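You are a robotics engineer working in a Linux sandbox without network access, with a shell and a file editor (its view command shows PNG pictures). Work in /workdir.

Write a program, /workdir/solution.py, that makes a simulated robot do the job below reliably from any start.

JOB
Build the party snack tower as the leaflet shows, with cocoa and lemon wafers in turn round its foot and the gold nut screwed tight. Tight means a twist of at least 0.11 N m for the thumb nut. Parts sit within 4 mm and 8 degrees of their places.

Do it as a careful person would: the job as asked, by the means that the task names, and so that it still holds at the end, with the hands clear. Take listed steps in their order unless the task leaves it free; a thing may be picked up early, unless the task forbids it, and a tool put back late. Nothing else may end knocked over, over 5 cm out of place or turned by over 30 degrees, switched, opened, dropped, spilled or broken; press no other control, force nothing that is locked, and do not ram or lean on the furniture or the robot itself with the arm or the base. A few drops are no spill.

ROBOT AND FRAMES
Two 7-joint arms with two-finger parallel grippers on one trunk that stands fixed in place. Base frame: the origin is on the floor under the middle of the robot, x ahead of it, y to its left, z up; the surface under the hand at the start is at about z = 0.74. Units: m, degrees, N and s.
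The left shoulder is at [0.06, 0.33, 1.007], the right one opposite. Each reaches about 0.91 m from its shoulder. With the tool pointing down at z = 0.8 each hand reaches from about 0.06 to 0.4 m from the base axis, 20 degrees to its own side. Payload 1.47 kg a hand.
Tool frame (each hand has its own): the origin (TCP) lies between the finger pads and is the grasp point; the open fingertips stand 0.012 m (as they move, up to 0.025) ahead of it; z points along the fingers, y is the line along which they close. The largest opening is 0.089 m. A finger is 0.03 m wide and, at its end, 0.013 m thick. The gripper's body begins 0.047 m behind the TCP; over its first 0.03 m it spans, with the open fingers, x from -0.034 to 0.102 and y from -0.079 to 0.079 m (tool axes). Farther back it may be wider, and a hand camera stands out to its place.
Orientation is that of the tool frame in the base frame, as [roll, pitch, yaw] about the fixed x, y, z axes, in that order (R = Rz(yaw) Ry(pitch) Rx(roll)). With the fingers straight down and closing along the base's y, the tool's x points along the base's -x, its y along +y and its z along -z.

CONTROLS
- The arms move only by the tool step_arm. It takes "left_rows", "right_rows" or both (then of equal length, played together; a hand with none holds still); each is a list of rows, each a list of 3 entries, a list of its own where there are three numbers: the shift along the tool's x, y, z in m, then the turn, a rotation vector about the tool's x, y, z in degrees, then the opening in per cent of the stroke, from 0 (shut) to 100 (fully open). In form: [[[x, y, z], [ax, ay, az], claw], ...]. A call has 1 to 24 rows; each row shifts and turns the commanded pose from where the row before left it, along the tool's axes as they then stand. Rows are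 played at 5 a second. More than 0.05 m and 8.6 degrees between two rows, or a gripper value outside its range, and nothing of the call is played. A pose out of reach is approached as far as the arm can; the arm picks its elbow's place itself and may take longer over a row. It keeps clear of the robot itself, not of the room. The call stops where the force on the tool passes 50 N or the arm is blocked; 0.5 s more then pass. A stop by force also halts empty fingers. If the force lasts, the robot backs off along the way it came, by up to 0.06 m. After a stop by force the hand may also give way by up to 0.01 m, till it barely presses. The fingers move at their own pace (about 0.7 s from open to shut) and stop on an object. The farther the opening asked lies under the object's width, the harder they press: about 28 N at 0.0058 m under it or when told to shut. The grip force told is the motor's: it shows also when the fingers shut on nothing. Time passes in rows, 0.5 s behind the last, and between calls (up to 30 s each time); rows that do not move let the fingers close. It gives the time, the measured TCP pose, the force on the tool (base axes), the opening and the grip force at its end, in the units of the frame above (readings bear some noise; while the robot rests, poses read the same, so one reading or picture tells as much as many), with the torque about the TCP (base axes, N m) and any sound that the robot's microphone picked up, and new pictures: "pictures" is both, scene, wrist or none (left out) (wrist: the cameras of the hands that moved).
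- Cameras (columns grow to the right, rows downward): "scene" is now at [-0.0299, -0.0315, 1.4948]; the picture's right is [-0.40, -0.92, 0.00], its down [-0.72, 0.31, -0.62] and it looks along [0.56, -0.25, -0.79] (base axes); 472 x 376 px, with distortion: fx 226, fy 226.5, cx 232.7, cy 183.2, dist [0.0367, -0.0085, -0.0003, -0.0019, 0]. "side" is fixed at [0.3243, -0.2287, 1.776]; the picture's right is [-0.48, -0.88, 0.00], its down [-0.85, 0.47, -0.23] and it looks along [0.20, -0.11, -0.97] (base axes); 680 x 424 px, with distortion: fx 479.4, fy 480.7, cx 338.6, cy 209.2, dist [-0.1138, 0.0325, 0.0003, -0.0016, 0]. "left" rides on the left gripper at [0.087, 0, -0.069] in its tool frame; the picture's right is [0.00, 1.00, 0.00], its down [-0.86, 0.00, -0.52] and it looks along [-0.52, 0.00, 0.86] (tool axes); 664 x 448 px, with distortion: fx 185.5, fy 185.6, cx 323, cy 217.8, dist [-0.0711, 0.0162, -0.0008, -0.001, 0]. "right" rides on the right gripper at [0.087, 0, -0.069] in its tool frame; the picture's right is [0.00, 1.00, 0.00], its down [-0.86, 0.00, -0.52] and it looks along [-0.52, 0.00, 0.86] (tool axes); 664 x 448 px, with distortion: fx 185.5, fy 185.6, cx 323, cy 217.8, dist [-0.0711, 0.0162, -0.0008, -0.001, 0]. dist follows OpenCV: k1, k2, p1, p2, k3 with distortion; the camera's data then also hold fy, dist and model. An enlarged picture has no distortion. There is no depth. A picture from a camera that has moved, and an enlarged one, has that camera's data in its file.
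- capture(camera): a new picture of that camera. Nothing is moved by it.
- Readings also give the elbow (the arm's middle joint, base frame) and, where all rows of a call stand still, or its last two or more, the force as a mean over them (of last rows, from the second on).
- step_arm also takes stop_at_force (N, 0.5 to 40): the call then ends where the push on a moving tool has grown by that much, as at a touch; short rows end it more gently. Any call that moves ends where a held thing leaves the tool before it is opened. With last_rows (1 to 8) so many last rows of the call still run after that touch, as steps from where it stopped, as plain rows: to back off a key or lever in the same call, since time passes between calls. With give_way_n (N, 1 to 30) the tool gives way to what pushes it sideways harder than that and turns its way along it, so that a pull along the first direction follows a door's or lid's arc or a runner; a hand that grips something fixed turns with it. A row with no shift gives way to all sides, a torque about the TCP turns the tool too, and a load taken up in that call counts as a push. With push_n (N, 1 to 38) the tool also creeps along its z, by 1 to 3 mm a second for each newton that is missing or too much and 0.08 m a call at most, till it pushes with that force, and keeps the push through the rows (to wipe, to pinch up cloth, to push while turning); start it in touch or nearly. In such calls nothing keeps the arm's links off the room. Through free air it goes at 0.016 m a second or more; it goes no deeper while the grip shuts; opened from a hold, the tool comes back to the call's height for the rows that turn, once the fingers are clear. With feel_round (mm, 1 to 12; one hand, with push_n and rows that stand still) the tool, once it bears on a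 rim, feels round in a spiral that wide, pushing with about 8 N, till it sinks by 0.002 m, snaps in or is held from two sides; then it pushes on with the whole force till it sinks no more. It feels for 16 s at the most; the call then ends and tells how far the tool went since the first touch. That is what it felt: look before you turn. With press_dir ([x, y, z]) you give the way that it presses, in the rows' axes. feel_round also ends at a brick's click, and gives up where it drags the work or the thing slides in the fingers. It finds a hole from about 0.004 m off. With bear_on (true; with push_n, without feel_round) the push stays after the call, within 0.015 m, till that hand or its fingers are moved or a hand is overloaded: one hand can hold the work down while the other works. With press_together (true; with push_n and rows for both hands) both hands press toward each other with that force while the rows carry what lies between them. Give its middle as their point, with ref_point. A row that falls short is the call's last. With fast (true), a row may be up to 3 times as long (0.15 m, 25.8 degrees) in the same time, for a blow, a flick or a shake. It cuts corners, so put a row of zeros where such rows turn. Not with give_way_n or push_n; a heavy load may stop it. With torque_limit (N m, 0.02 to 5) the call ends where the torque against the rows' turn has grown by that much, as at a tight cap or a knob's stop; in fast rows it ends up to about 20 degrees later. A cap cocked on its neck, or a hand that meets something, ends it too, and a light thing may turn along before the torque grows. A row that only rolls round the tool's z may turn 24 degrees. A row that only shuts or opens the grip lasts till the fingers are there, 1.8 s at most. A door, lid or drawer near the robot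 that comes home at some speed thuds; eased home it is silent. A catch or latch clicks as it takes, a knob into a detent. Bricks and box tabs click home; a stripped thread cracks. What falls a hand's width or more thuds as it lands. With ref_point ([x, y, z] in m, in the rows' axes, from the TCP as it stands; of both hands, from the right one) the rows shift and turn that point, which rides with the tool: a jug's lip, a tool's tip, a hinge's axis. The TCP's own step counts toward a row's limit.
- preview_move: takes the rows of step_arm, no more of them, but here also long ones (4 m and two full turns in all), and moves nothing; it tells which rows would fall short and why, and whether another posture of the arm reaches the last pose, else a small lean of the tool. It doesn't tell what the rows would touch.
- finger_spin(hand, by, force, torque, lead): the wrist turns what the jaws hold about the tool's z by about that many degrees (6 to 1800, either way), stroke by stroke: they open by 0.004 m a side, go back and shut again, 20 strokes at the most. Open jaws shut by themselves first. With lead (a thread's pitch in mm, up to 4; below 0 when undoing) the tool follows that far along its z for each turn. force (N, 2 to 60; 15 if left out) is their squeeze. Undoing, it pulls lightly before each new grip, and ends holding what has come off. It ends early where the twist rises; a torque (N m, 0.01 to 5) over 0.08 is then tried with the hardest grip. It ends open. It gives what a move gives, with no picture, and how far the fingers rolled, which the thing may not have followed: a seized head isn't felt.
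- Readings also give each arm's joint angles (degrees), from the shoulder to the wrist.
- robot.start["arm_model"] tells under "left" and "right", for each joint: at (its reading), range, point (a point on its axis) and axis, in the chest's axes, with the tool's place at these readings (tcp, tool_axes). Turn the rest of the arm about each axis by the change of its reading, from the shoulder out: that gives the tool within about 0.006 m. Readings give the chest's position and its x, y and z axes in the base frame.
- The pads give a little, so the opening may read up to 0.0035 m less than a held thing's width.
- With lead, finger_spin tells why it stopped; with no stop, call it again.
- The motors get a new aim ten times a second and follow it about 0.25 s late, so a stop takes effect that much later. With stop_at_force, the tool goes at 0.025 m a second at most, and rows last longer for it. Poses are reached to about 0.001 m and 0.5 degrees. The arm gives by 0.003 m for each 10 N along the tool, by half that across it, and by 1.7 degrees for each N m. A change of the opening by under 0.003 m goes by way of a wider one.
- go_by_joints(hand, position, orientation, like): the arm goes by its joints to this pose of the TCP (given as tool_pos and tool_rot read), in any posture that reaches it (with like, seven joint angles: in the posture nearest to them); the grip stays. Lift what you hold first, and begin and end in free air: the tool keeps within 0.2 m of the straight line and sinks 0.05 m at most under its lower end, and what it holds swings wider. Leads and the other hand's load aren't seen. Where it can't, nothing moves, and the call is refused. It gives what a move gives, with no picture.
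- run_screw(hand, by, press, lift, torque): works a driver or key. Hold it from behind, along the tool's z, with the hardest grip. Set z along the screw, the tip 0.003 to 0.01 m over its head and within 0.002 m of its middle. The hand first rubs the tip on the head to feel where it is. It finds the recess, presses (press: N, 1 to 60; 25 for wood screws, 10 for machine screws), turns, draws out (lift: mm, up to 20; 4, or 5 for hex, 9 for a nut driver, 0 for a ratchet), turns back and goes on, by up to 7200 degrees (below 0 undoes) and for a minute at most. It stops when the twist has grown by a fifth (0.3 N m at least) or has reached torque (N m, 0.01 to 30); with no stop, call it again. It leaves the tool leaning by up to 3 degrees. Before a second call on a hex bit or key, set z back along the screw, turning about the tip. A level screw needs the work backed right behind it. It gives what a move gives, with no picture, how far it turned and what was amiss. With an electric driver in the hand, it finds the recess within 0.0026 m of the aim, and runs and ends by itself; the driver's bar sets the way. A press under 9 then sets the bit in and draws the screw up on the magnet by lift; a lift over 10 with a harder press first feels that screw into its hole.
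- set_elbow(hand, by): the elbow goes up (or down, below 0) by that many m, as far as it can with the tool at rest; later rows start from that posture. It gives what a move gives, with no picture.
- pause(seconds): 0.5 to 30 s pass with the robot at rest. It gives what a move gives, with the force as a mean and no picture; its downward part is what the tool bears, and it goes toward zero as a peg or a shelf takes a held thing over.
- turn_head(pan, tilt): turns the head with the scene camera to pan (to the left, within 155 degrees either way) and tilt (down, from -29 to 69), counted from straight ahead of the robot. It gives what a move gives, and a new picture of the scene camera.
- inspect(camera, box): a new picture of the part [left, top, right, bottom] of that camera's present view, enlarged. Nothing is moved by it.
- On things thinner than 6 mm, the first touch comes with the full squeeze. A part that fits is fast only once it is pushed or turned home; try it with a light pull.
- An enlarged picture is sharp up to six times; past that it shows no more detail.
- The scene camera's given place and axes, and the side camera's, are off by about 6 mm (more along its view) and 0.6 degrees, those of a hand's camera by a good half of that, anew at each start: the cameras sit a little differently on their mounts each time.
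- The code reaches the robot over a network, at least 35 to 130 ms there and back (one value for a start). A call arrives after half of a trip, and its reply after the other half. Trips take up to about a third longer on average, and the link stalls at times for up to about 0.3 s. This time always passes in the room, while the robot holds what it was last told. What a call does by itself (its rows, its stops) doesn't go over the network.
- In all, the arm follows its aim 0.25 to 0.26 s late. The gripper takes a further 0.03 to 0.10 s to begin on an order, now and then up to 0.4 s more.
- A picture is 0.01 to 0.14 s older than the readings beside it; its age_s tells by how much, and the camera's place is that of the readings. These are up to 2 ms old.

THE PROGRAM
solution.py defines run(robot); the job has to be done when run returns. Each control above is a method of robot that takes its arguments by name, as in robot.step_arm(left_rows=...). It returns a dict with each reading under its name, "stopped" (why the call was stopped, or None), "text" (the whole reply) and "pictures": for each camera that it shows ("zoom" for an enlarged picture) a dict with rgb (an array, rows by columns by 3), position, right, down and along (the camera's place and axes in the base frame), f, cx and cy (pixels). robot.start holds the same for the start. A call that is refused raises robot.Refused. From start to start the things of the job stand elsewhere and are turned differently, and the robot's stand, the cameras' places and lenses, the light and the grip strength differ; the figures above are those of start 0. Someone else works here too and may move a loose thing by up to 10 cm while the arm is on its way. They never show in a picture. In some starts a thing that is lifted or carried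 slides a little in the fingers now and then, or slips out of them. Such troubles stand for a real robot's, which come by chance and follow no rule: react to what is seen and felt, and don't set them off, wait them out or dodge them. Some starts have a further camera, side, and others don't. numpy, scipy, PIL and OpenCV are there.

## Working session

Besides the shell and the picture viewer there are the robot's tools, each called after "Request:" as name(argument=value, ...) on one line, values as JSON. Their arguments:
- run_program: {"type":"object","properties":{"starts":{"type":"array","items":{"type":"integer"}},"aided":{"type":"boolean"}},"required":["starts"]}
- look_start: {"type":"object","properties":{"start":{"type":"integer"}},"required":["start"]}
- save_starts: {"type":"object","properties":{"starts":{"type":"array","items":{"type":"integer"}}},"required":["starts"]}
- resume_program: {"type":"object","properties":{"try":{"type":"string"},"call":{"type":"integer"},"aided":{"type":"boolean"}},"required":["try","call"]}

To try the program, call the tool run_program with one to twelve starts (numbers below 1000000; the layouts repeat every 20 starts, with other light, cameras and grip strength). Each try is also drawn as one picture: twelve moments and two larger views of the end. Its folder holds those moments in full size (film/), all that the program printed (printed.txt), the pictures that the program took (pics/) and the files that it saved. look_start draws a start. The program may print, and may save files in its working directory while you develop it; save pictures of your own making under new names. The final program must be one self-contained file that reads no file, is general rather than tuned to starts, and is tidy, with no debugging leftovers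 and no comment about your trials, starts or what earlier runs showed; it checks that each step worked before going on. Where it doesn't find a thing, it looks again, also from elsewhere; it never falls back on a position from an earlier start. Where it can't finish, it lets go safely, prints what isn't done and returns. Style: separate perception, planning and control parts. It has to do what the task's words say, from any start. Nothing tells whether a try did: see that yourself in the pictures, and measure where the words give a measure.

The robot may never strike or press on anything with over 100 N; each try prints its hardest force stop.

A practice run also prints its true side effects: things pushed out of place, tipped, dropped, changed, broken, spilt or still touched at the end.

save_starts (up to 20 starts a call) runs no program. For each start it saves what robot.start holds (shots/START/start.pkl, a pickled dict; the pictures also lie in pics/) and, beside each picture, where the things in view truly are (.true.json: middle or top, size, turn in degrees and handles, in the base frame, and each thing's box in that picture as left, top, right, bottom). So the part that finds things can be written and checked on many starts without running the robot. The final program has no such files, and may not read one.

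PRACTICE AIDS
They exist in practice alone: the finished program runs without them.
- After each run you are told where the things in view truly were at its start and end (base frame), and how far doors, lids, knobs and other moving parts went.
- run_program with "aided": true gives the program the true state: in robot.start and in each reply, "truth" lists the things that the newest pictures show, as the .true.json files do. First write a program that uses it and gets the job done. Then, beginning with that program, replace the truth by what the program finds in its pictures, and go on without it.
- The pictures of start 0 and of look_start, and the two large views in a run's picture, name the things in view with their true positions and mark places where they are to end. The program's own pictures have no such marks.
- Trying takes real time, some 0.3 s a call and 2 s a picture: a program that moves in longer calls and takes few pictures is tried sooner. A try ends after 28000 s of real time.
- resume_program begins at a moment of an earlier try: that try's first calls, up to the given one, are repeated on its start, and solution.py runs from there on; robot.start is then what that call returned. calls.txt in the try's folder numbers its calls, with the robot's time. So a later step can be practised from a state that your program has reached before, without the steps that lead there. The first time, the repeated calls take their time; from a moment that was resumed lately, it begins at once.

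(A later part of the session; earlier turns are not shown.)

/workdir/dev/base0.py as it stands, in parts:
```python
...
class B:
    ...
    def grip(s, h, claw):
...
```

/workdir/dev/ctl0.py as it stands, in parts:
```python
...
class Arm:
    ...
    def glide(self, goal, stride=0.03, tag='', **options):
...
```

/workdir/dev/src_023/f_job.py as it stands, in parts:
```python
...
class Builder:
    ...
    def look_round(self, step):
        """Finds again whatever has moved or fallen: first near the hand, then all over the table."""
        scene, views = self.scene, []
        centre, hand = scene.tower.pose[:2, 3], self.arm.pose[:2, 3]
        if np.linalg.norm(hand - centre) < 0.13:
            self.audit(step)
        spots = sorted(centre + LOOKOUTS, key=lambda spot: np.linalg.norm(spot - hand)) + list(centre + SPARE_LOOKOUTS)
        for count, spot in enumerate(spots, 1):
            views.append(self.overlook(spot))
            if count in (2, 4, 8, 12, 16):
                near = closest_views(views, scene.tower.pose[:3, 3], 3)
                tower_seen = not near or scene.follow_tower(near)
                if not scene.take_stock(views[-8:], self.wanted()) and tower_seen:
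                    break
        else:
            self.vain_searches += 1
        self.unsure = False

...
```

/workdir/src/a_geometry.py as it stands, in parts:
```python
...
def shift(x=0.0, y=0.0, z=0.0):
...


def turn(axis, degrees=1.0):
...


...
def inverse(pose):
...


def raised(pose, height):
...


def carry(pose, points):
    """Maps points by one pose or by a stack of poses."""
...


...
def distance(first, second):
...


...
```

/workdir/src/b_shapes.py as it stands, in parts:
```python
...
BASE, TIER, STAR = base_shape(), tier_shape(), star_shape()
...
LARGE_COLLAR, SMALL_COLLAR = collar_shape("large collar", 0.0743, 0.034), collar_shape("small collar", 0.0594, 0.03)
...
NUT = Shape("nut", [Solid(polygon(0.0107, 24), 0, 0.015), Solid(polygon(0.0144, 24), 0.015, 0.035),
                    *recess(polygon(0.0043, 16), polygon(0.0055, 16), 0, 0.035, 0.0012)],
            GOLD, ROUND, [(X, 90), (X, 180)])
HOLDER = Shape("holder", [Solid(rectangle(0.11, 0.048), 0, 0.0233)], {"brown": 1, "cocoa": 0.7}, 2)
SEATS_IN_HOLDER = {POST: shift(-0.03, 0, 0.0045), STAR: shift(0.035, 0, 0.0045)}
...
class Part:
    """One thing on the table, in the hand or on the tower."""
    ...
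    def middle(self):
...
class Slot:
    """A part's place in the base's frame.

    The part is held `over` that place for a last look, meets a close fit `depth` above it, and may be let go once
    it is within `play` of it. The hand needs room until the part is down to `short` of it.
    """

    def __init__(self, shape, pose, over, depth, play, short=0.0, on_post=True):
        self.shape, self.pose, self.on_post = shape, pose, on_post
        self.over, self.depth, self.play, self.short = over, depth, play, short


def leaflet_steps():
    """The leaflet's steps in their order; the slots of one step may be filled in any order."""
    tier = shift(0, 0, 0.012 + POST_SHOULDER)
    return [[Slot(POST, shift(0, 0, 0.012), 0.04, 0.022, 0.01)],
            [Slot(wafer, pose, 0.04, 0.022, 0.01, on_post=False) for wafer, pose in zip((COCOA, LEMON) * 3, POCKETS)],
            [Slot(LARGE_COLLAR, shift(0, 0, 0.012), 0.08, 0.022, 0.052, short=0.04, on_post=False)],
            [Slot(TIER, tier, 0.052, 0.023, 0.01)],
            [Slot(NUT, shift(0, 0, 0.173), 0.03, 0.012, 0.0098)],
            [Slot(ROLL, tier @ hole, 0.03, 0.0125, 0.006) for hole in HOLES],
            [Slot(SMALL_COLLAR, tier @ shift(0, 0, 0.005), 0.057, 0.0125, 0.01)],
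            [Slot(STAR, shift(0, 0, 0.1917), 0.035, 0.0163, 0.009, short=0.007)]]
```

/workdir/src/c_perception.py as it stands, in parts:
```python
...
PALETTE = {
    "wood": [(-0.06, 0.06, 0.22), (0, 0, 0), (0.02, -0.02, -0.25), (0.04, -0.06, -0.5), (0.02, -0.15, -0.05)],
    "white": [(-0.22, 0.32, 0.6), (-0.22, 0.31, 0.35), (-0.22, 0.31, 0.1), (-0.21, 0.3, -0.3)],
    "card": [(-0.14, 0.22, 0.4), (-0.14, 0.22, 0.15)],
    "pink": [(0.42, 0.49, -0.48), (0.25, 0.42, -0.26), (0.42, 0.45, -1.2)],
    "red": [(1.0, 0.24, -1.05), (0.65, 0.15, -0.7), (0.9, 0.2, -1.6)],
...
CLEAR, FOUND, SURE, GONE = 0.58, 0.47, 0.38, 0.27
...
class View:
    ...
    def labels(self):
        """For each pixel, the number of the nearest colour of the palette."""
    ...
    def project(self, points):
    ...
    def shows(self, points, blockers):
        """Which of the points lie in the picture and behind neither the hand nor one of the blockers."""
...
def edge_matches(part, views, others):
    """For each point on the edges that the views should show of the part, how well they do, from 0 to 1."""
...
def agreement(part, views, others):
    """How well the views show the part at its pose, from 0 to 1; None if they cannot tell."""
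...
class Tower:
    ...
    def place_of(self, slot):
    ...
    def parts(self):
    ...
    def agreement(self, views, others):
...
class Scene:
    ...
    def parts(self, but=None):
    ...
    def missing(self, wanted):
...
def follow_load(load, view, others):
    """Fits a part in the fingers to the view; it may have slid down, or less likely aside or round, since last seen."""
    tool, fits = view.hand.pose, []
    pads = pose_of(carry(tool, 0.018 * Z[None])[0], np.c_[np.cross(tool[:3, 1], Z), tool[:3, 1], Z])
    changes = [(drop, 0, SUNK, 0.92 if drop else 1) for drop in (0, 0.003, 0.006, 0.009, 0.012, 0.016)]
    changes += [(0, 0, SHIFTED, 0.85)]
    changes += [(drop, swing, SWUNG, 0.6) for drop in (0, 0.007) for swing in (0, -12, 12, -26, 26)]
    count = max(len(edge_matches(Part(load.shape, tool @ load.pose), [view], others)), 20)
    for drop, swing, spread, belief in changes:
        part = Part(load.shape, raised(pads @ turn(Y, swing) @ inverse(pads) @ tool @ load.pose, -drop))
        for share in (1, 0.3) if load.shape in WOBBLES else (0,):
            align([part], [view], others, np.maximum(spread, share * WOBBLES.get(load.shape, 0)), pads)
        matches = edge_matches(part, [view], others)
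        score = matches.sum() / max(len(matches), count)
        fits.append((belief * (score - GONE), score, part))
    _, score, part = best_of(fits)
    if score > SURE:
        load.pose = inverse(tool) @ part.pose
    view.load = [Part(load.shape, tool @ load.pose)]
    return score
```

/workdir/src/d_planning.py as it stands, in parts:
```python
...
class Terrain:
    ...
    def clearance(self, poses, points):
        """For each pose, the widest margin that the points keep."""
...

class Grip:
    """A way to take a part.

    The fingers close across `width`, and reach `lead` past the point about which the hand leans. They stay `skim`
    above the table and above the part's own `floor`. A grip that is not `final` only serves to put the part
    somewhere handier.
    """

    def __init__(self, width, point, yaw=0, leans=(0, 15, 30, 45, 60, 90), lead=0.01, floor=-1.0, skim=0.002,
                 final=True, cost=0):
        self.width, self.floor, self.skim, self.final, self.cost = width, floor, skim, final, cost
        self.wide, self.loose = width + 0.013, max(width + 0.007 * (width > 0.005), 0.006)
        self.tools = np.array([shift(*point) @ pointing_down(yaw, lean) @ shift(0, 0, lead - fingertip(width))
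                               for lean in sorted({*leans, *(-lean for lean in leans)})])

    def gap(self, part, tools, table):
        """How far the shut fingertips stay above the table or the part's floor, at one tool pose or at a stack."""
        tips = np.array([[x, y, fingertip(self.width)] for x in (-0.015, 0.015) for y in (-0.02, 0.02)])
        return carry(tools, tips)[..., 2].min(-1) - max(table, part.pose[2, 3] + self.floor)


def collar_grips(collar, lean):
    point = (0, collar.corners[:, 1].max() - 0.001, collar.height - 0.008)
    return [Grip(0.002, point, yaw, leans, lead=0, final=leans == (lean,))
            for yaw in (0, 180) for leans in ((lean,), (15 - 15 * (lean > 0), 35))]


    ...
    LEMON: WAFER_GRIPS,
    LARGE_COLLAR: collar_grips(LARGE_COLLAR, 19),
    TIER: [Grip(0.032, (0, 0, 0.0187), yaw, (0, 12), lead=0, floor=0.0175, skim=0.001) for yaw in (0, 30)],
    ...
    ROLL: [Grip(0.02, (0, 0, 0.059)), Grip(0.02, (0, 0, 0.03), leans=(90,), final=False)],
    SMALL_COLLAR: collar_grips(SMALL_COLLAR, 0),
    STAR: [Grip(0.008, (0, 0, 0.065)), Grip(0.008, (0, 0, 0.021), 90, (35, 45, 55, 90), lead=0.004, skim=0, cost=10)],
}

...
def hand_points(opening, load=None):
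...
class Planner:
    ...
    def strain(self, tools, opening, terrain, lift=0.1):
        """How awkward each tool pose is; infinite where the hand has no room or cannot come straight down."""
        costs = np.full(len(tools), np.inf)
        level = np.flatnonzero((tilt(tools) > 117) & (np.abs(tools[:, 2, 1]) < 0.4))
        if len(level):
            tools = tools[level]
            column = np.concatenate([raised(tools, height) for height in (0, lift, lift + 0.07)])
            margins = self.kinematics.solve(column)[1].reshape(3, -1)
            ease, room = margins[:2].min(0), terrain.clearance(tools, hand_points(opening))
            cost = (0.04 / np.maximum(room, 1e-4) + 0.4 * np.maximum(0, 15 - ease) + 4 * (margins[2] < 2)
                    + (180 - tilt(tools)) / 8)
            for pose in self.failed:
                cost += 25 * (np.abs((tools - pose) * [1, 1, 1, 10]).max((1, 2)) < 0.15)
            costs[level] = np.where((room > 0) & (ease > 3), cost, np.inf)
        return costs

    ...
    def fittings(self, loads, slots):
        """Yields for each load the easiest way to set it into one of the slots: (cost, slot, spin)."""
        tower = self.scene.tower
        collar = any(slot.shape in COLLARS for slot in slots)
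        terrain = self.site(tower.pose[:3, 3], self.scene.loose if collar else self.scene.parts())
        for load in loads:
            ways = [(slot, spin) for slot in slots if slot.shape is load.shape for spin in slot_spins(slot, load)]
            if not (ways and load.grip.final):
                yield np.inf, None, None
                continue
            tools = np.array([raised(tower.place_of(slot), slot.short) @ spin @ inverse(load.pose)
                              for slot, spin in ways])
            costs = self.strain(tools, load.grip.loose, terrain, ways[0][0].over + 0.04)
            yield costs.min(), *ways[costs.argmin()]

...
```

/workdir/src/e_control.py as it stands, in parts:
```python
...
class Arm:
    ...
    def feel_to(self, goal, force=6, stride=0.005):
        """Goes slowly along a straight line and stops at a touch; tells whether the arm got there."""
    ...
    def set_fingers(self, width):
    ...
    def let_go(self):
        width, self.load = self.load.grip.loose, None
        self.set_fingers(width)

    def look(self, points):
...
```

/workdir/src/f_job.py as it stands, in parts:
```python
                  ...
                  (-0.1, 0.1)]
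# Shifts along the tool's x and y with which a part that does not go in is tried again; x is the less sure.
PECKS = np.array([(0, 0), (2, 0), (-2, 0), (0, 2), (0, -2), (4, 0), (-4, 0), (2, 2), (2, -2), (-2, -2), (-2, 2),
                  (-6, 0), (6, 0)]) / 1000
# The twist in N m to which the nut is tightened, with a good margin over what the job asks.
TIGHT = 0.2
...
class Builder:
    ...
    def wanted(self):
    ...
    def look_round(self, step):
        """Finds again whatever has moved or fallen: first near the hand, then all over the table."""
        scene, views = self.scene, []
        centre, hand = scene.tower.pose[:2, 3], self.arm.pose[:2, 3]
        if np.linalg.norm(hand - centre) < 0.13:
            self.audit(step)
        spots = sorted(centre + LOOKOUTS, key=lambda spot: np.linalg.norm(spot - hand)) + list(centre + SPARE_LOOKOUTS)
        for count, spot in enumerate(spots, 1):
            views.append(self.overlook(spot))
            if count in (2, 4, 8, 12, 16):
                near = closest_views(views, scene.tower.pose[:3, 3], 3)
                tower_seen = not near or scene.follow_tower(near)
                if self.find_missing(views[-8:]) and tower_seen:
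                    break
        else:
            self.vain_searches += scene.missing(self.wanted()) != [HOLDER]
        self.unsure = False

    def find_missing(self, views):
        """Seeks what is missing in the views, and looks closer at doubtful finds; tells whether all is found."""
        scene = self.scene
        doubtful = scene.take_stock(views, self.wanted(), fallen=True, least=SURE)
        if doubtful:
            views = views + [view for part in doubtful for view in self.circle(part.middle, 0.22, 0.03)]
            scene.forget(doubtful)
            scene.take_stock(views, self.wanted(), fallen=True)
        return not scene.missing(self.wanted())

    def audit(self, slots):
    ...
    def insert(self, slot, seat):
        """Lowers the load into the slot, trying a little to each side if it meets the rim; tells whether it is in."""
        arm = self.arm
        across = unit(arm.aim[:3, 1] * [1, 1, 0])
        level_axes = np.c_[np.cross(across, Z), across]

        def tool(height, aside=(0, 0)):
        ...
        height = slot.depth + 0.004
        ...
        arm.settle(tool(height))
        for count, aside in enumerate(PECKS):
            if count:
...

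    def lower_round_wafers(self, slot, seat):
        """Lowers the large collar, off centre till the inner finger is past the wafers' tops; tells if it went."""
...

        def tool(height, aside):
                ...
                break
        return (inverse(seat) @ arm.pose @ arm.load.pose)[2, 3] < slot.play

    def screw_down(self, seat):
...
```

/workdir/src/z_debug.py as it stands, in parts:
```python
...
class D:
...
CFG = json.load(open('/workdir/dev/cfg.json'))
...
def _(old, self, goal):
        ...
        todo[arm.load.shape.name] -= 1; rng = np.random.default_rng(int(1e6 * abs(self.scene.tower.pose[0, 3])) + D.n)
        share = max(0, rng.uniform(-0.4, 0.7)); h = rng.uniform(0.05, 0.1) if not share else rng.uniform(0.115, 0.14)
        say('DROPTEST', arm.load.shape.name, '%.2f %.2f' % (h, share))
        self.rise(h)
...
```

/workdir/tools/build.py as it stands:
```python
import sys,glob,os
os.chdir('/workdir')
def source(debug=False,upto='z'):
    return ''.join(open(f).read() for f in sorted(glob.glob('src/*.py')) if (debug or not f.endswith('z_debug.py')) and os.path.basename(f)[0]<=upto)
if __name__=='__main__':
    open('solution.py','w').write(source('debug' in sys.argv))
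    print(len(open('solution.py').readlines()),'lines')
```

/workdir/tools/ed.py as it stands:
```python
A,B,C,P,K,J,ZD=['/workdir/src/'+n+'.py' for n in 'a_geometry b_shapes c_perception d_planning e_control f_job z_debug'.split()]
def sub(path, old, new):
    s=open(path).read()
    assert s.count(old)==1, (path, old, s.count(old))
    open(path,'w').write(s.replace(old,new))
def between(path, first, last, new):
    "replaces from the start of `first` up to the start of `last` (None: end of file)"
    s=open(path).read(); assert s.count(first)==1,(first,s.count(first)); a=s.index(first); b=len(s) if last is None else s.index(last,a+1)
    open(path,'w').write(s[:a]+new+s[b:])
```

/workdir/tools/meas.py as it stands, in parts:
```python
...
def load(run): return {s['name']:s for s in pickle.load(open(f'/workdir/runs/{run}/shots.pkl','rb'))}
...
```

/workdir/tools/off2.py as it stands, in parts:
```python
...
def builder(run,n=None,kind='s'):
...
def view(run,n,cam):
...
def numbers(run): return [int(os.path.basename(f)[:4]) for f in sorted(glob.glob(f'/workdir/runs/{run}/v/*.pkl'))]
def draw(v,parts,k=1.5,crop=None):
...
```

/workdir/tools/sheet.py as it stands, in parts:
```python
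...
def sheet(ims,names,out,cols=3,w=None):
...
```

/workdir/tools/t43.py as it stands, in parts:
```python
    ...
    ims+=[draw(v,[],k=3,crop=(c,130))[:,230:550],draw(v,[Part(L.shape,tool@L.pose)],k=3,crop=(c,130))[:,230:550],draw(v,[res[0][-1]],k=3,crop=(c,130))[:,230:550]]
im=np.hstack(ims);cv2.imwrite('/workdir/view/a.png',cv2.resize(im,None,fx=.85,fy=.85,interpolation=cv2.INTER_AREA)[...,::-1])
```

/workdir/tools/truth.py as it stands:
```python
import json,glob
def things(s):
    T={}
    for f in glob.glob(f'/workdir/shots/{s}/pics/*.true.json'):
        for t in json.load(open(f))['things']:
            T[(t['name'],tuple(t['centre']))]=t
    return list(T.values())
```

```bash
cd /workdir/tools && export OMP_NUM_THREADS=1 && cat > t46.py <<'E'
from off2 import *
import re
log=open('/workdir/runs/026_start30/log.txt').read()
for a,b,yaw in ((328,366,-125.1),(379,417,70.0)):
    T=turn(Z,yaw)@turn(X,180);across=T[:3,1];ax=np.c_[np.cross(across,Z),across][:2]
    es=[(np.array(list(map(float,m[2].split())))[:2],m[1]) for m in re.findall(r'#(\d+) t\d+ step_\d+ z(\S+) e\[([^]]*)\].*STOP',log) if a<=int(m[0])<=b]
    print([(*np.round(ax@p*1000+e,1).tolist(),z[3:]) for p,(e,z) in zip(PECKS,es)])
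import glob
for f in sorted(glob.glob('/workdir/runs/0[12]*/log.txt')):
    t=open(f).read()
    for m in re.finditer(r'(#\d+ t\d+ step_\d+ z\S+ e\[[^]]*\] r\[[^]]*\]).*\nINSERT nut True(.*)',t): print(f[14:25],m[1],m[2])
E
python3 t46.py; grep -E '^  #(44[5-9]|45[0-4]) ' ../runs/026_start30/log.txt | cut -c1-100
```

```text
[(-1.6, -0.4, '670'), (3.0, 2.2, '671'), (-2.1, -1.6, '670'), (-1.6, 1.3, '671'), (0.9, -1.3, '668'), (3.0, 2.3, '670'), (-2.3, -3.1, '670'), (-0.3, 3.3, '671'), (2.8, -0.2, '671'), (0.4, -2.6, '668'), (-2.1, 0.0, '668'), (-4.6, -4.9, '668'), (4.7, 5.9, '670')]
[(-0.5, 0.2, '665'), (-0.9, -2.2, '669'), (-0.1, 2.9, '669'), (1.7, -0.7, '666'), (-1.1, 0.3, '672'), (-2.3, -4.3, '670'), (2.1, 4.5, '669'), (0.2, -2.5, '670'), (-3.2, -1.8, '670'), (0.7, 3.8, '670'), (1.9, 0.5, '664'), (2.3, 6.1, '670'), (-2.1, -6.5, '672')]
018_start0/ #338 t637 step_7 z0.9612 e[-0.2 0.8 11.1] r[-0.1 -0.2 -0.1]  calls 6 [0.8 0.0 9.1]
018_start15 #346 t627 step_7 z0.9613 e[0.7 0.0 10.8] r[0.2 0.1 0.1]  calls 6 [0.2 0.7 8.8]
018_start9/ #432 t804 step_6 z0.9617 e[0.1 0.5 10.7] r[-0.2 0.3 -0.1]  calls 6 [-0.7 -0.1 8.7]
021_start15 #350 t631 step_7 z0.9618 e[0.2 -0.2 10.4] r[0.0 -0.1 -0.0]  calls 10 [0.1 -1.6 8.4]
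022_start11 #320 t606 step_6 z0.9614 e[0.7 0.1 9.6] r[0.3 -0.1 -0.0]  calls 4 [-0.3 0.4 7.6]
022_start12 #319 t568 step_6 z0.9607 e[0.9 0.1 9.8] r[0.0 -0.1 -0.3]  calls 4 [0.1 0.9 7.8]
022_start26 #358 t656 step_6 z0.9618 e[-0.0 0.7 10.3] r[-0.0 0.1 0.0]  calls 4 [-0.5 -0.6 8.3]
022_start29 #382 t702 step_7 z0.9598 e[-0.0 0.1 11.0] r[0.2 -0.2 -0.2]  calls 4 [-0.2 0.2 9.0]
023_start21 #492 t865 step_6 z0.9591 e[0.9 0.1 9.9] r[-0.1 -0.3 0.3]  calls 6 [0.5 -0.9 7.9]
025_start28 #392 t818 step_6 z0.9615 e[-0.2 0.0 10.0] r[0.1 -0.0 -0.4]  calls 6 [0.2 0.2 8.0]
025_start33 #357 t724 step_6 z0.9613 e[0.4 0.1 10.5] r[-0.1 -0.3 0.2]  calls 4 [0.5 0.2 8.5]
025_start34 #313 t541 step_6 z0.9630 e[0.1 0.7 11.1] r[0.3 0.0 0.1]  calls 4 [-0.2 -0.4 9.1]
026_start30 #454 t766 step_7 z0.9618 e[0.3 -0.2 9.3] r[0.1 -0.3 -0.1]  calls 7 [0.4 0.3 7.3]
026_start36 #475 t957 step_7 z0.9603 e[0.5 0.7 10.3] r[-0.1 -0.2 -0.2]  calls 6 [0.3 -0.7 8.3]
026_start37 #299 t536 step_7 z0.9619 e[0.0 0.4 10.0] r[0.1 0.0 0.1]  calls 7 [0.4 0.2 8.0]
026_start38 #305 t548 step_6 z0.9618 e[0.3 0.4 9.5] r[-0.4 0.0 -0.3]  calls 4 [0.4 0.2 7.5]
  #445 t756 step_6 z0.9842 e[0.2 0.2 -0.4] r[0.1 0.1 -0.2] F[0.2, 0.4, 0.1] Tz-0.05 w0.0298 
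  #446 t757 pause z0.9843 e[0.2 0.1 -0.3] r[0.1 0.1 -0.2] F[-1.1, -0.2, -0.3] Tz-0.03 w0.0298 
  #448 t760 step_1 z0.9843 e[0.1 0.0 -0.2] r[0.0 0.1 -0.1] F[-0.1, -0.4, -0.2] Tz-0.03 w0.0298 
  #449 t761 step_3 z0.9695 e[1.1 -0.3 -1.0] r[0.0 0.1 -0.1] F[0.0, 0.3, -0.2] Tz-0.04 w0.0298 
  #450 t762 pause z0.9694 e[1.1 -0.3 -1.1] r[0.0 0.1 -0.1] F[0.0, -0.4, 0.0] Tz0.00 w0.0298 
  #451 t763 step_1 z0.9704 e[-1.2 0.3 -0.1] r[0.0 0.1 0.4] F[0.2, -0.8, -0.1] Tz0.00 w0.0298 
  #452 t764 pause z0.9704 e[-1.0 0.2 -0.1] r[0.0 0.1 0.4] F[0.7, -0.1, -0.9] Tz0.00 w0.0298 
  #453 t764 step_1 z0.9710 e[0.0 -0.1 0.5] r[0.1 -0.4 -0.1] F[0.2, -0.7, -0.7] Tz-0.02 w0.0298 
  #454 t766 step_7 z0.9618 e[0.3 -0.2 9.3] r[0.1 -0.3 -0.1] F[-0.4, 0.6, 0.6] Tz0.03 w0.0298 STOP 
```

```bash
cd /workdir/tools && cat > t47.py <<'E'
import re,glob,numpy as np
np.set_printoptions(precision=2,suppress=True)
C=[];Dn=[];first=[]
for f in sorted(glob.glob('/workdir/runs/02[1-6]*/log.txt')):
    t=open(f).read()
    for m in re.finditer(r'SEAT \((\S+) (\S+) .*\n((?:  #.*\n)+)INSERT (.*?) (True|False)',t):
        if 'large' in m[4]: continue
        rad=np.array([float(m[1])-60,float(m[2])+330]);rad/=np.linalg.norm(rad);R=np.array([rad,[-rad[1],rad[0]]])
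        rows=[(r[0],R@np.array(list(map(float,r[1].split())))[:2],'STOP' in r[2]) for r in re.findall(r't\d+ (\S+) z\S+ e\[([^]]*)\](.*)',m[3])]
        first.append(rows[1][1])
        i=2
        while i+1<len(rows) and rows[i][0]=='pause':
            if rows[i+1][0] in('step_1','step_2'): C.append(np.r_[-rows[i][1],rows[i+1][1]-rows[i][1]]);i+=2
            else: i+=1;break
        if i<len(rows): Dn.append(np.r_[rows[i-1][1],rows[i][1],i,rows[i][2]])
C=np.array(C);Dn=np.array(Dn);first=np.array(first)
print('first arrival mean/std (radial, tangential)',first.mean(0),first.std(0),len(first))
for k in (0,1):
    g=C[:,k]@C[:,2+k]/(C[:,k]@C[:,k]);print('gain',k,g,'resid',(C[:,2+k]-g*C[:,k]).std(),len(C))
    for lo,hi in((-3,-.8),(-.8,-.3),(-.3,.3),(.3,.8),(.8,3)):
        s=(C[:,k]>lo)&(C[:,k]<=hi);print('   cmd %.2f act %.2f sd %.2f n%d'%(C[s,k].mean(),C[s,2+k].mean(),C[s,2+k].std(),s.sum()))
for i in np.unique(Dn[:,4]):
    s=Dn[:,4]==i;print(i,s.sum(),'before',Dn[s,:2].mean(0),Dn[s,:2].std(0),'after',Dn[s,2:4].mean(0),Dn[s,2:4].std(0),'change',(Dn[s,2:4]-Dn[s,:2]).mean(0),(Dn[s,2:4]-Dn[s,:2]).std(0))
E
python3 t47.py; head -c 1500 ../runs/026_start30/calls.txt; grep -nE '^ *32[3-9]' ../runs/026_start30/calls.txt | cut -c1-300
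```

```text
first arrival mean/std (radial, tangential) [-0.08 -0.03] [0.61 0.61] 220
gain 0 1.331472991579254 resid 0.5236463274276474 110
   cmd -1.08 act -1.39 sd 0.62 n26
   cmd -0.54 act -0.67 sd 0.58 n15
   cmd 0.01 act -0.02 sd 0.41 n14
   cmd 0.59 act 0.80 sd 0.42 n27
   cmd 1.06 act 1.47 sd 0.71 n28
gain 1 1.2910748061435853 resid 0.4779227285537028 110
   cmd -1.02 act -1.29 sd 0.46 n25
   cmd -0.60 act -0.61 sd 0.40 n15
   cmd -0.02 act 0.28 sd 0.48 n20
   cmd 0.56 act 0.89 sd 0.60 n27
   cmd 1.05 act 1.35 sd 0.53 n23
3.0 139 before [-0.02  0.02] [0.37 0.36] after [0.22 0.07] [0.6  0.61] change [0.23 0.06] [0.71 0.79]
5.0 52 before [0.07 0.04] [0.34 0.34] after [0.24 0.09] [0.58 0.54] change [0.17 0.05] [0.63 0.63]
6.0 29 before [-0.03  0.15] [0.55 0.53] after [ 0.13 -0.13] [0.77 0.61] change [ 0.16 -0.28] [0.71 0.68]
1 2.0 s go_by_joints
2 6.8 s go_by_joints
3 7.9 s pause
4 8.0 s inspect
5 11.8 s go_by_joints
6 12.8 s pause
7 12.9 s inspect
8 16.1 s go_by_joints
9 17.1 s pause
10 17.2 s inspect
11 20.4 s go_by_joints
12 21.5 s pause
13 21.5 s inspect
14 23.9 s go_by_joints
15 25.0 s pause
16 25.1 s inspect
17 26.6 s go_by_joints
18 27.7 s pause
19 27.7 s inspect
20 30.1 s go_by_joints
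21 31.1 s pause
22 31.2 s inspect
23 32.7 s go_by_joints
24 33.8 s pause
25 33.8 s inspect
26 35.5 s go_by_joints
27 36.5 s pause
28 36.6 s inspect
29 38.2 s go_by_joints
30 39.3 s pause
31 39.3 s inspect
32 41.8 s go_by_joints
33 42.8 s pause
34 42.9 s inspect
35 44.9 s go_by_joints
36 45.9 s pause
37 46.0 s inspect
38 78.2 s go_by_joints
39 79.2 s pause
40 79.3 s inspect
41 82.5 s go_by_joints
42 83.5 s pause
43 83.6 s inspect
44 86.8 s go_by_joints
45 87.9 s pause
46 87.9 s inspect
47 97.7 s go_by_joints
48 98.8 s step_arm
49 99.9 s pause
50 99.9 s inspect
51 101.5 s step_arm
52 105.8 s step_arm
53 107.0 s step_arm
54 109.8 s step_arm
55 116.1 s go_by_joints
56 117.1 s pause
57 117.2 s inspect
58 119.9 s go_by_joints
59 122.4 s step_arm
60 123.5 s pause
61 123.6 s inspect
62 125.2 s step_arm
63 126.3 s step_arm
64 127.4 s pause
65 128.1 s step_arm
66 129.2 s pause
67 131.8 s step_arm
68 133.1 s step_arm
69 135.5 s step_arm
70 136.6 s pause
71 136.6 s inspect
72 139.8 s step_arm
73 141.5 s go_by_joints
74 143.3 s step_arm
75 144.3 s step_arm
76 145.3 s pause
77 145.4 s inspect
78 147.2 s step_arm
79 149.7 323:323 576.5 s step_arm
324:324 577.6 s step_arm
325:325 578.7 s pause
326:326 579.4 s step_arm
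327:327 580.5 s pause
328:328 581.2 s step_arm
329:329 582.4 s step_arm
```

```bash
cd /workdir/tools && export OMP_NUM_THREADS=1 && grep -oE 'hol:[0-9-]+' ../runs/026_start36/log.txt | tr '\n' ' '; cat > t48.py <<'E'
from off2 import *
run='026_start36';b=builder(run,517);h=Part(HOLDER,shift(0.540,-0.415,0.7387)@turn(Z,90));ims=[];names=[]
for n in [k for k in numbers(run) if k>517][:12]:
    v=view(run,n,b.arm.camera)
    if v.shows(h.middle[None],[])[0] and len(ims)<6:
        o=[p for p in b.scene.parts() if p.shape is not HOLDER]
        c,r=v.project(carry(h.pose,HOLDER.core)).round().astype(int).T.clip(0,[[663],[447]])
        print(n,agreement(h,[v],o),edge_matches(h,[v],o).mean(),collections.Counter(list(PALETTE)[i] for i in v.labels[r,c]).most_common(3),np.median(v.colours[r,c]-b.arm.camera.wood,0).round(2))
        ims.append(draw(v,[h],k=2,crop=(h.middle,110)));names.append(str(n))
sheet(ims,names,'/workdir/view/a.png',3,400)
E
python3 t48.py
```

```text
521 0.34980004946634174 0.7700821984520209 [('wood', 88), ('brown', 21), ('cocoa', 9)] [ 0.07  0.01 -0.18]
524 0.5378013528487423 0.7388112644332969 [('wood', 63), ('brown', 28), ('cocoa', 17)] [ 0.03  0.09 -0.12]
527 0.3915170545919032 0.6681578476568409 [('wood', 78), ('brown', 28), ('cocoa', 7)] [ 0.07  0.01 -0.19]
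530 0.20084656039698778 0.395934079635639 [('wood', 71), ('brown', 19), ('cocoa', 13)] [0.02 0.12 0.05]
533 0.36378901500358335 0.5757445195434864 [('wood', 70), ('brown', 24), ('cocoa', 16)] [ 0.04  0.07 -0.07]
536 0.724332031421933 0.7666287923808779 [('wood', 57), ('brown', 49), ('cocoa', 9)] [ 0.08 -0.01 -0.29]
```

View /workdir/view/a.png

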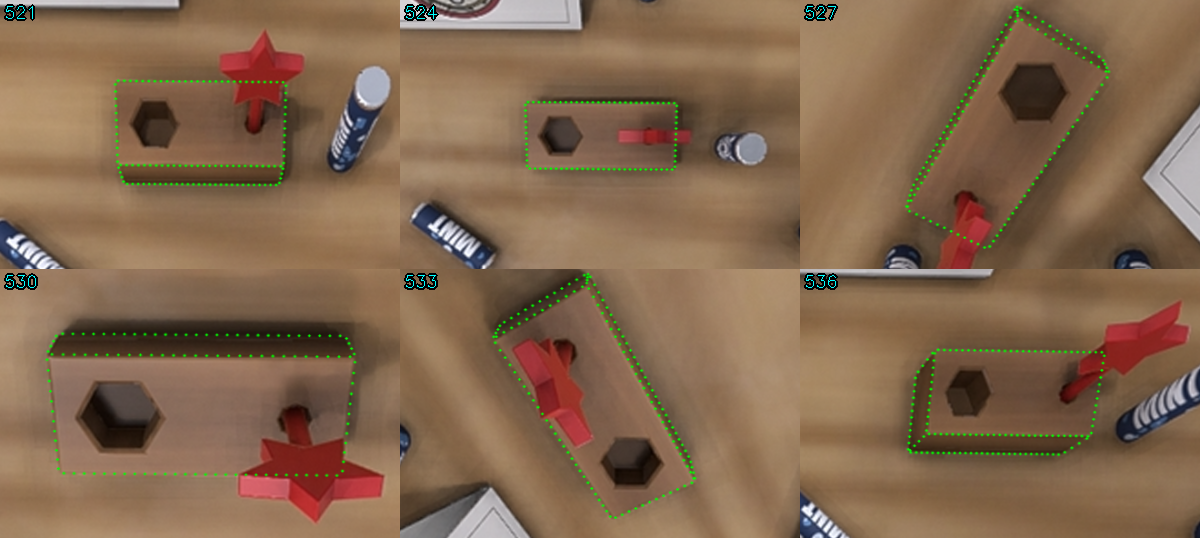

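```bash
cd /workdir && export OMP_NUM_THREADS=1 && cd tools && cat t17.py | head -20 && python3 t20.py roll,lemon,nut,tier,star,post 022_start12 026_start38 026_start30 > /tmp/before.txt; python3 - <<'E'
from ed import *
sub(B, '{"brown": 1, "cocoa": 0.7}, 2)', '{"brown": 1, "cocoa": 0.7, "wood": 0.3}, 2)')
# short / retreat belong to the grip
sub(B, '''    The part is held `over` that place for a last look, meets a close fit `depth` above it, and may be let go once
    it is within `play` of it. The hand needs room until the part is down to `short` of it.
    """

    def __init__(self, shape, pose, over, depth, play, short=0.0, on_post=True):
        self.shape, self.pose, self.on_post = shape, pose, on_post
        self.over, self.depth, self.play, self.short = over, depth, play, short
''', '''    The part is held `over` that place for a last look, meets a close fit `depth` above it, and may be let go once
    it is within `play` of it.
    """

    def __init__(self, shape, pose, over, depth, play, on_post=True):
        self.shape, self.pose, self.on_post = shape, pose, on_post
        self.over, self.depth, self.play = over, depth, play
''')
sub(B, "0.08, 0.022, 0.052, short=0.04, on_post=False)", "0.08, 0.022, 0.012, on_post=False)")
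sub(B, "0.035, 0.0163, 0.009, short=0.007)", "0.035, 0.0163, 0.004)")
between(P, "class Grip:", "        self.wide, self.loose", '''class Grip:
    """A way to take a part.

    The fingers close across `width`, and reach `lead` past the point about which the hand leans. They stay `skim`
    above the table and above the part's own `floor`. With it the part is let go `short` of its place, and the hand
    then backs out by `retreat`. A grip that is not `final` only serves to put the part somewhere handier.
    """

    def __init__(self, width, point, yaw=0, leans=(0, 15, 30, 45, 60, 90), lead=0.01, floor=-1.0, skim=0.002,
                 short=0.0, retreat=0.0, final=True, cost=0):
        self.width, self.floor, self.skim, self.short, self.retreat = width, floor, skim, short, retreat
        self.final, self.cost = final, cost
''')
sub(P, "def collar_grips(collar, lean):", "def collar_grips(collar, lean, short):")
sub(P, "leans, lead=0, final=leans == (lean,))", "leans, lead=0, short=short, final=leans == (lean,))")
sub(P, "collar_grips(LARGE_COLLAR, 19)", "collar_grips(LARGE_COLLAR, 19, 0.04)")
sub(P, "collar_grips(SMALL_COLLAR, 0)", "collar_grips(SMALL_COLLAR, 0, 0.0)")
sub(P, "    STAR: [Grip(0.008, (0, 0, 0.065)), Grip(0.008, (0, 0, 0.021), 90, (35, 45, 55, 90), lead=0.004, skim=0, cost=10)],",
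 """    STAR: [Grip(0.008, (0, 0, 0.065)),
           Grip(0.008, (0, 0, 0.021), 90, (35, 45, 55, 90), lead=0.004, skim=0, short=0.007, retreat=0.03, cost=10)],""")
sub(P, "raised(tower.place_of(slot), slot.short) @ spin", "raised(tower.place_of(slot), load.grip.short) @ spin")
sub(P, '''            ease, room = margins[:2].min(0), terrain.clearance(tools, hand_points(opening))
''', '''            points = hand_points(opening)
            ease, room = margins[:2].min(0), terrain.clearance(tools, points)
            room[carry(tools, points[points[:, 2] < -0.02])[..., 2].min(1) < self.scene.table + 0.006] = 0
''')
sub(K, '''        width, self.load = self.load.grip.loose, None
        self.set_fingers(width)
''', '''        grip, self.load = self.load.grip, None
        self.set_fingers(grip.loose)
        if grip.retreat:
            self.feel_to(self.aim @ shift(0, 0, -grip.retreat))
''')
between(J, "# Shifts along the tool's x and y", "# The twist in N m", '''# Shifts along the tool's x and y with which a part that does not go in is tried again; x is the less sure.
PECKS = np.array([0.00065 * np.sqrt(k) * np.array([1.6 * np.cos(2.4 * k), np.sin(2.4 * k)]) for k in range(28)])
''')
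between(J, "        for count, aside in enumerate(PECKS):", "    def lower_round_wafers", '''        rim = 0.0
        for count, aside in enumerate(PECKS if slot.shape in (NUT, STAR) else 1.4 * PECKS[:18]):
            if count:
                arm.feel_to(tool(height, aside), 5, 0.001)
            arm.feel_to(tool(-0.002, aside), 5, 0.003)
            height = (inverse(seat) @ arm.pose @ arm.load.pose)[2, 3]
            if height < max(slot.play + arm.load.grip.short, rim - 0.6 * slot.depth):
                return True
            rim, height = max(rim, height), height + 0.004
            arm.glide(raised(arm.aim, 0.004), 0.002)
        return False

''')
sub(J, "arm.load.pose)[2, 3] < slot.play\n", "arm.load.pose)[2, 3] < slot.play + arm.load.grip.short\n")
sub(J, '''        return not scene.missing(self.wanted())
''', '''        return set(scene.missing(self.wanted())) <= {HOLDER}
''')
sub(J, "            self.vain_searches += scene.missing(self.wanted()) != [HOLDER]\n", "            self.vain_searches += 1\n")
sub(C, '''        fits.append((belief * (score - GONE), score, part))
''', '''        fits.append((belief * (score - GONE) - 2.5 * distance(part.pose, tool @ load.pose), score, part))
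''')
E
python3 t20.py roll,lemon,nut,tier,star,post 022_start12 026_start38 026_start30 > /tmp/after.txt; diff /tmp/before.txt /tmp/after.txt; wc -l /tmp/after.txt
```

```text
from off2 import *
def held_views(run,name):
    "groups of view numbers per pick, with the as-taken load pose"
    out=[];last=None
    for n in numbers(run):
        st=pickle.load(open(f'/workdir/runs/{run}/v/%04d.pkl'%n,'rb'))['state']; L=st['load']
        if L and L[0]==name:
            if last is None: out.append((L[1],[]))
            out[-1][1].append(n)
        last=L if L and L[0]==name else None
    return out
if __name__=='__main__':
    ims=[];names=[]
    for run in ('018_start0','018_start9'):
        for pose,ns in held_views(run,'mint roll')[:4:1][:3]:
            n=ns[1];b=builder(run,n,'v');v=view(run,n,b.arm.camera);p=Part(ROLL,v.hand.pose@pose)
            k=4;im=draw(v,[p],k,(p.middle-.012*Z,150*v.focal/400));ims.append(np.ascontiguousarray(im[:, im.shape[1]//4:3*im.shape[1]//4]));names.append(f'{run} {n}')
    H=620;cv2.imwrite('/workdir/view/a.png',np.hstack([cv2.resize(i,(int(H*i.shape[1]/i.shape[0]),H),interpolation=cv2.INTER_AREA)[:,80:-80] for i in ims])[...,::-1])
6c6
< start12 mint  530:46 [-2.6 1.3 -0.2] 0 | 534:48 [-2.6 1.5 -5.5] 0
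---
> start12 mint  530:46 [-2.6 1.3 -0.2] 0 | 534:45 [-2.6 2.2 -0.3] 0
13c13
< start12 post 58:36 [0.0 0.0 0.0] 0 | 62:40 [0.0 -0.1 -15.1] 0
---
> start12 post 58:36 [0.0 0.0 0.0] 0 | 62:40 [-0.0 -0.3 -11.6] 0
25c25
< start38 star 566:61 [8.4 -0.6 -7.1] 9 | 570:62 [5.6 -0.1 -8.3] 9
---
> start38 star 566:60 [3.3 -0.8 1.6] 1 | 570:83 [3.5 -0.3 0.4] 1
40 /tmp/after.txt
```

```bash
cd /workdir && export OMP_NUM_THREADS=1 && for r in runs/02[2-6]*; do awk -v r=$(basename $r) '/^PICK post/{p=1; s=r} p&&/^   load/{s=s" "$2$4$5$6} p&&/STOP/{st="STOP"} p&&/^INSERT post/{print s, $3,$5,$6,$7,$8,st; p=0; st=""}' $r/log.txt 2>/dev/null; done | cut -c1-150; cd tools; python3 t42.py 022_start12:58:200 022_start12:62:220 026_start38:$(awk '/^PICK post/{p=1} p&&/look #/{n=substr($2,2)} p&&/^SEAT/{print n; exit}' ../runs/026_start38/log.txt):220
```

```text
022_start11 53[-0.00.30.7] 61[-0.00.1-0.0] True 6 [0.4 0.6 -0.5] 
022_start12 36[0.00.00.0] 40[-0.1-0.115.1] True 4 [0.5 0.2 6.1] STOP
022_start26 56[0.80.63.1] 57[0.0-0.50.2] True 4 [-0.4 0.1 -1.0] STOP
022_start29 48[0.00.90.7] 65[-0.00.80.1] True 13 [-0.5 0.7 -0.3] STOP
023_start21 50[-0.0-0.30.7] 51[-0.0-0.50.5] True 4 [0.2 -0.1 -0.3] 
024_start22 66[-0.90.30.5] 71[0.00.4-0.0] True 7 [-0.6 -0.4 0.7] STOP
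024_start23 60[0.00.4-0.0] 68[-0.20.20.1] True 6 [-0.0 -0.4 0.6] STOP
024_start25 57[0.5-0.2-1.7] 57[-0.2-0.20.1] True 4 [-0.0 -0.1 0.9] STOP
024_start27 52[-0.0-0.6-0.4] 63[0.0-0.70.3] True 9 [1.1 0.0 -0.1] STOP
025_start28 53[1.80.7-0.0] 60[-0.0-0.20.2] True 10 [1.7 0.6 -3.8] STOP
025_start33 55[1.8-0.1-3.4] 59[-0.00.2-0.1] True 4 [0.3 0.6 -1.2] 
025_start34 64[-0.00.23.8] 59[-0.00.70.2] True 7 [0.5 0.5 -0.7] STOP
026_start30 47[-0.00.54.1] 60[0.00.20.4] True 6 [0.4 0.9 -0.5] 
026_start36 46[1.20.6-1.2] 58[-0.00.1-0.7] True 4 [0.2 -0.1 -1.9] 
026_start37 55[-0.00.20.5] 57[0.0-0.10.1] True 4 [1.0 0.8 -0.5] 
026_start38 48[-2.0-0.20.1] 64[-0.00.00.2] True 4 [0.1 -0.1 -1.0] STOP
```

View /workdir/view/a.png

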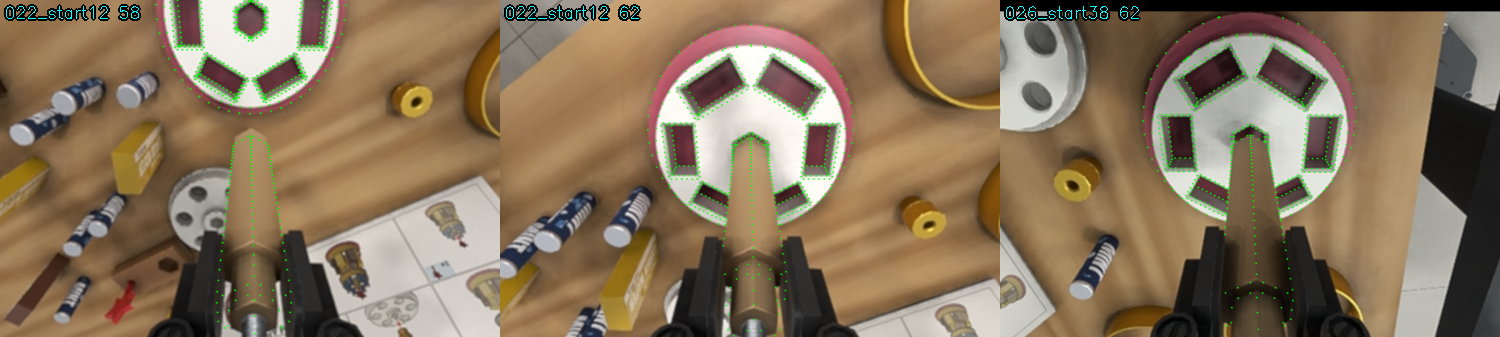

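```bash
cd /workdir && export OMP_NUM_THREADS=1 && cd tools && python3 - <<'E'
from ed import *
sub(C, "for drop in (0, 0.003, 0.006, 0.009, 0.012, 0.016)]", "for drop in np.arange(0, 0.025, 0.003)]")
sub(C, '''        fits.append((belief * (score - GONE) - 2.5 * distance(part.pose, tool @ load.pose), score, part))
''', '''        doubt = np.abs(part.pose - tool @ load.pose)[:3, 3] @ [3.0, 3.0, 1.2]
        fits.append((belief * (score - GONE) - doubt, score, part))
''')
E
python3 t20.py roll,lemon,nut,tier,star,post 022_start12 026_start38 026_start30 > /tmp/after.txt; diff /tmp/before.txt /tmp/after.txt;  python3 t20.py roll,lemon,cocoa,nut,tier,star,post,large,small 022_start11 022_start26 022_start29 026_start36 | awk '{m=0; n=split($0,a,/[][]/); for(i=2;i<=n;i+=2){split(a[i],v," "); for(k=1;k<=3;k++) if(v[k]>2.5||v[k]<-2.5) m=1} if(m) print}'
```

```text
13c13
< start12 post 58:36 [0.0 0.0 0.0] 0 | 62:40 [0.0 -0.1 -15.1] 0
---
> start12 post 58:38 [-0.0 0.2 -18.9] 0 | 62:46 [1.5 0.0 -19.5] 0
25c25
< start38 star 566:61 [8.4 -0.6 -7.1] 9 | 570:62 [5.6 -0.1 -8.3] 9
---
> start38 star 566:60 [3.3 -0.8 1.6] 1 | 570:83 [3.5 -0.3 0.4] 1
start26 lemon 82:74 [0.0 0.2 -2.1] 0 | 87:83 [1.8 0.1 -6.3] 1
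start26 lemon 112:71 [0.0 -0.5 -4.7] 0 | 118:74 [-0.0 -0.4 -4.2] 0
start26 post 57:56 [-0.0 0.6 -3.2] 0 | 61:57 [0.0 0.1 -3.3] 0
start26 large 284:78 [-1.5 0.1 2.7] 2 | 289:78 [-4.4 -0.5 -1.0] 4
```

```bash
cd /workdir && for r in 36 38 30 37; do grep -B1 -m1 '^PICK star' runs/026_start$r/log.txt | head -1; done; cd tools && python3 - <<'E'
from ed import *
sub(ZD, "+ D.n)\n        share = max(0, rng.uniform(-0.4, 0.7))", "+ D.n + CFG.get('seed', 0))\n        share = max(0, rng.uniform(-0.4, 0.7)) if 'share' not in CFG else CFG['share']")
E
cd .. && echo '{"drop": {"star": 1}, "run": "026_start38", "call": 536, "share": 0.3}' > dev/cfg.json && python3 tools/build.py debug
```

```text
STATE 892 t2054
STATE 536 t1092
STATE 686 t1315
STATE 542 t1093
2034 lines
```

```bash
cd /workdir; wc -l src/*.py; cat dev/cfg.json; ls runs | tail -12
```

```text
   108 src/a_geometry.py
   260 src/b_shapes.py
   605 src/c_perception.py
   335 src/d_planning.py
   140 src/e_control.py
   429 src/f_job.py
   157 src/z_debug.py
  2034 total
{"drop": {"star": 1}, "run": "026_start38", "call": 536, "share": 0.3}
024_start23
024_start24
024_start25
024_start27
025_start28
025_start30
025_start33
025_start34
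026_start30
026_start36
026_start37
026_start38
```

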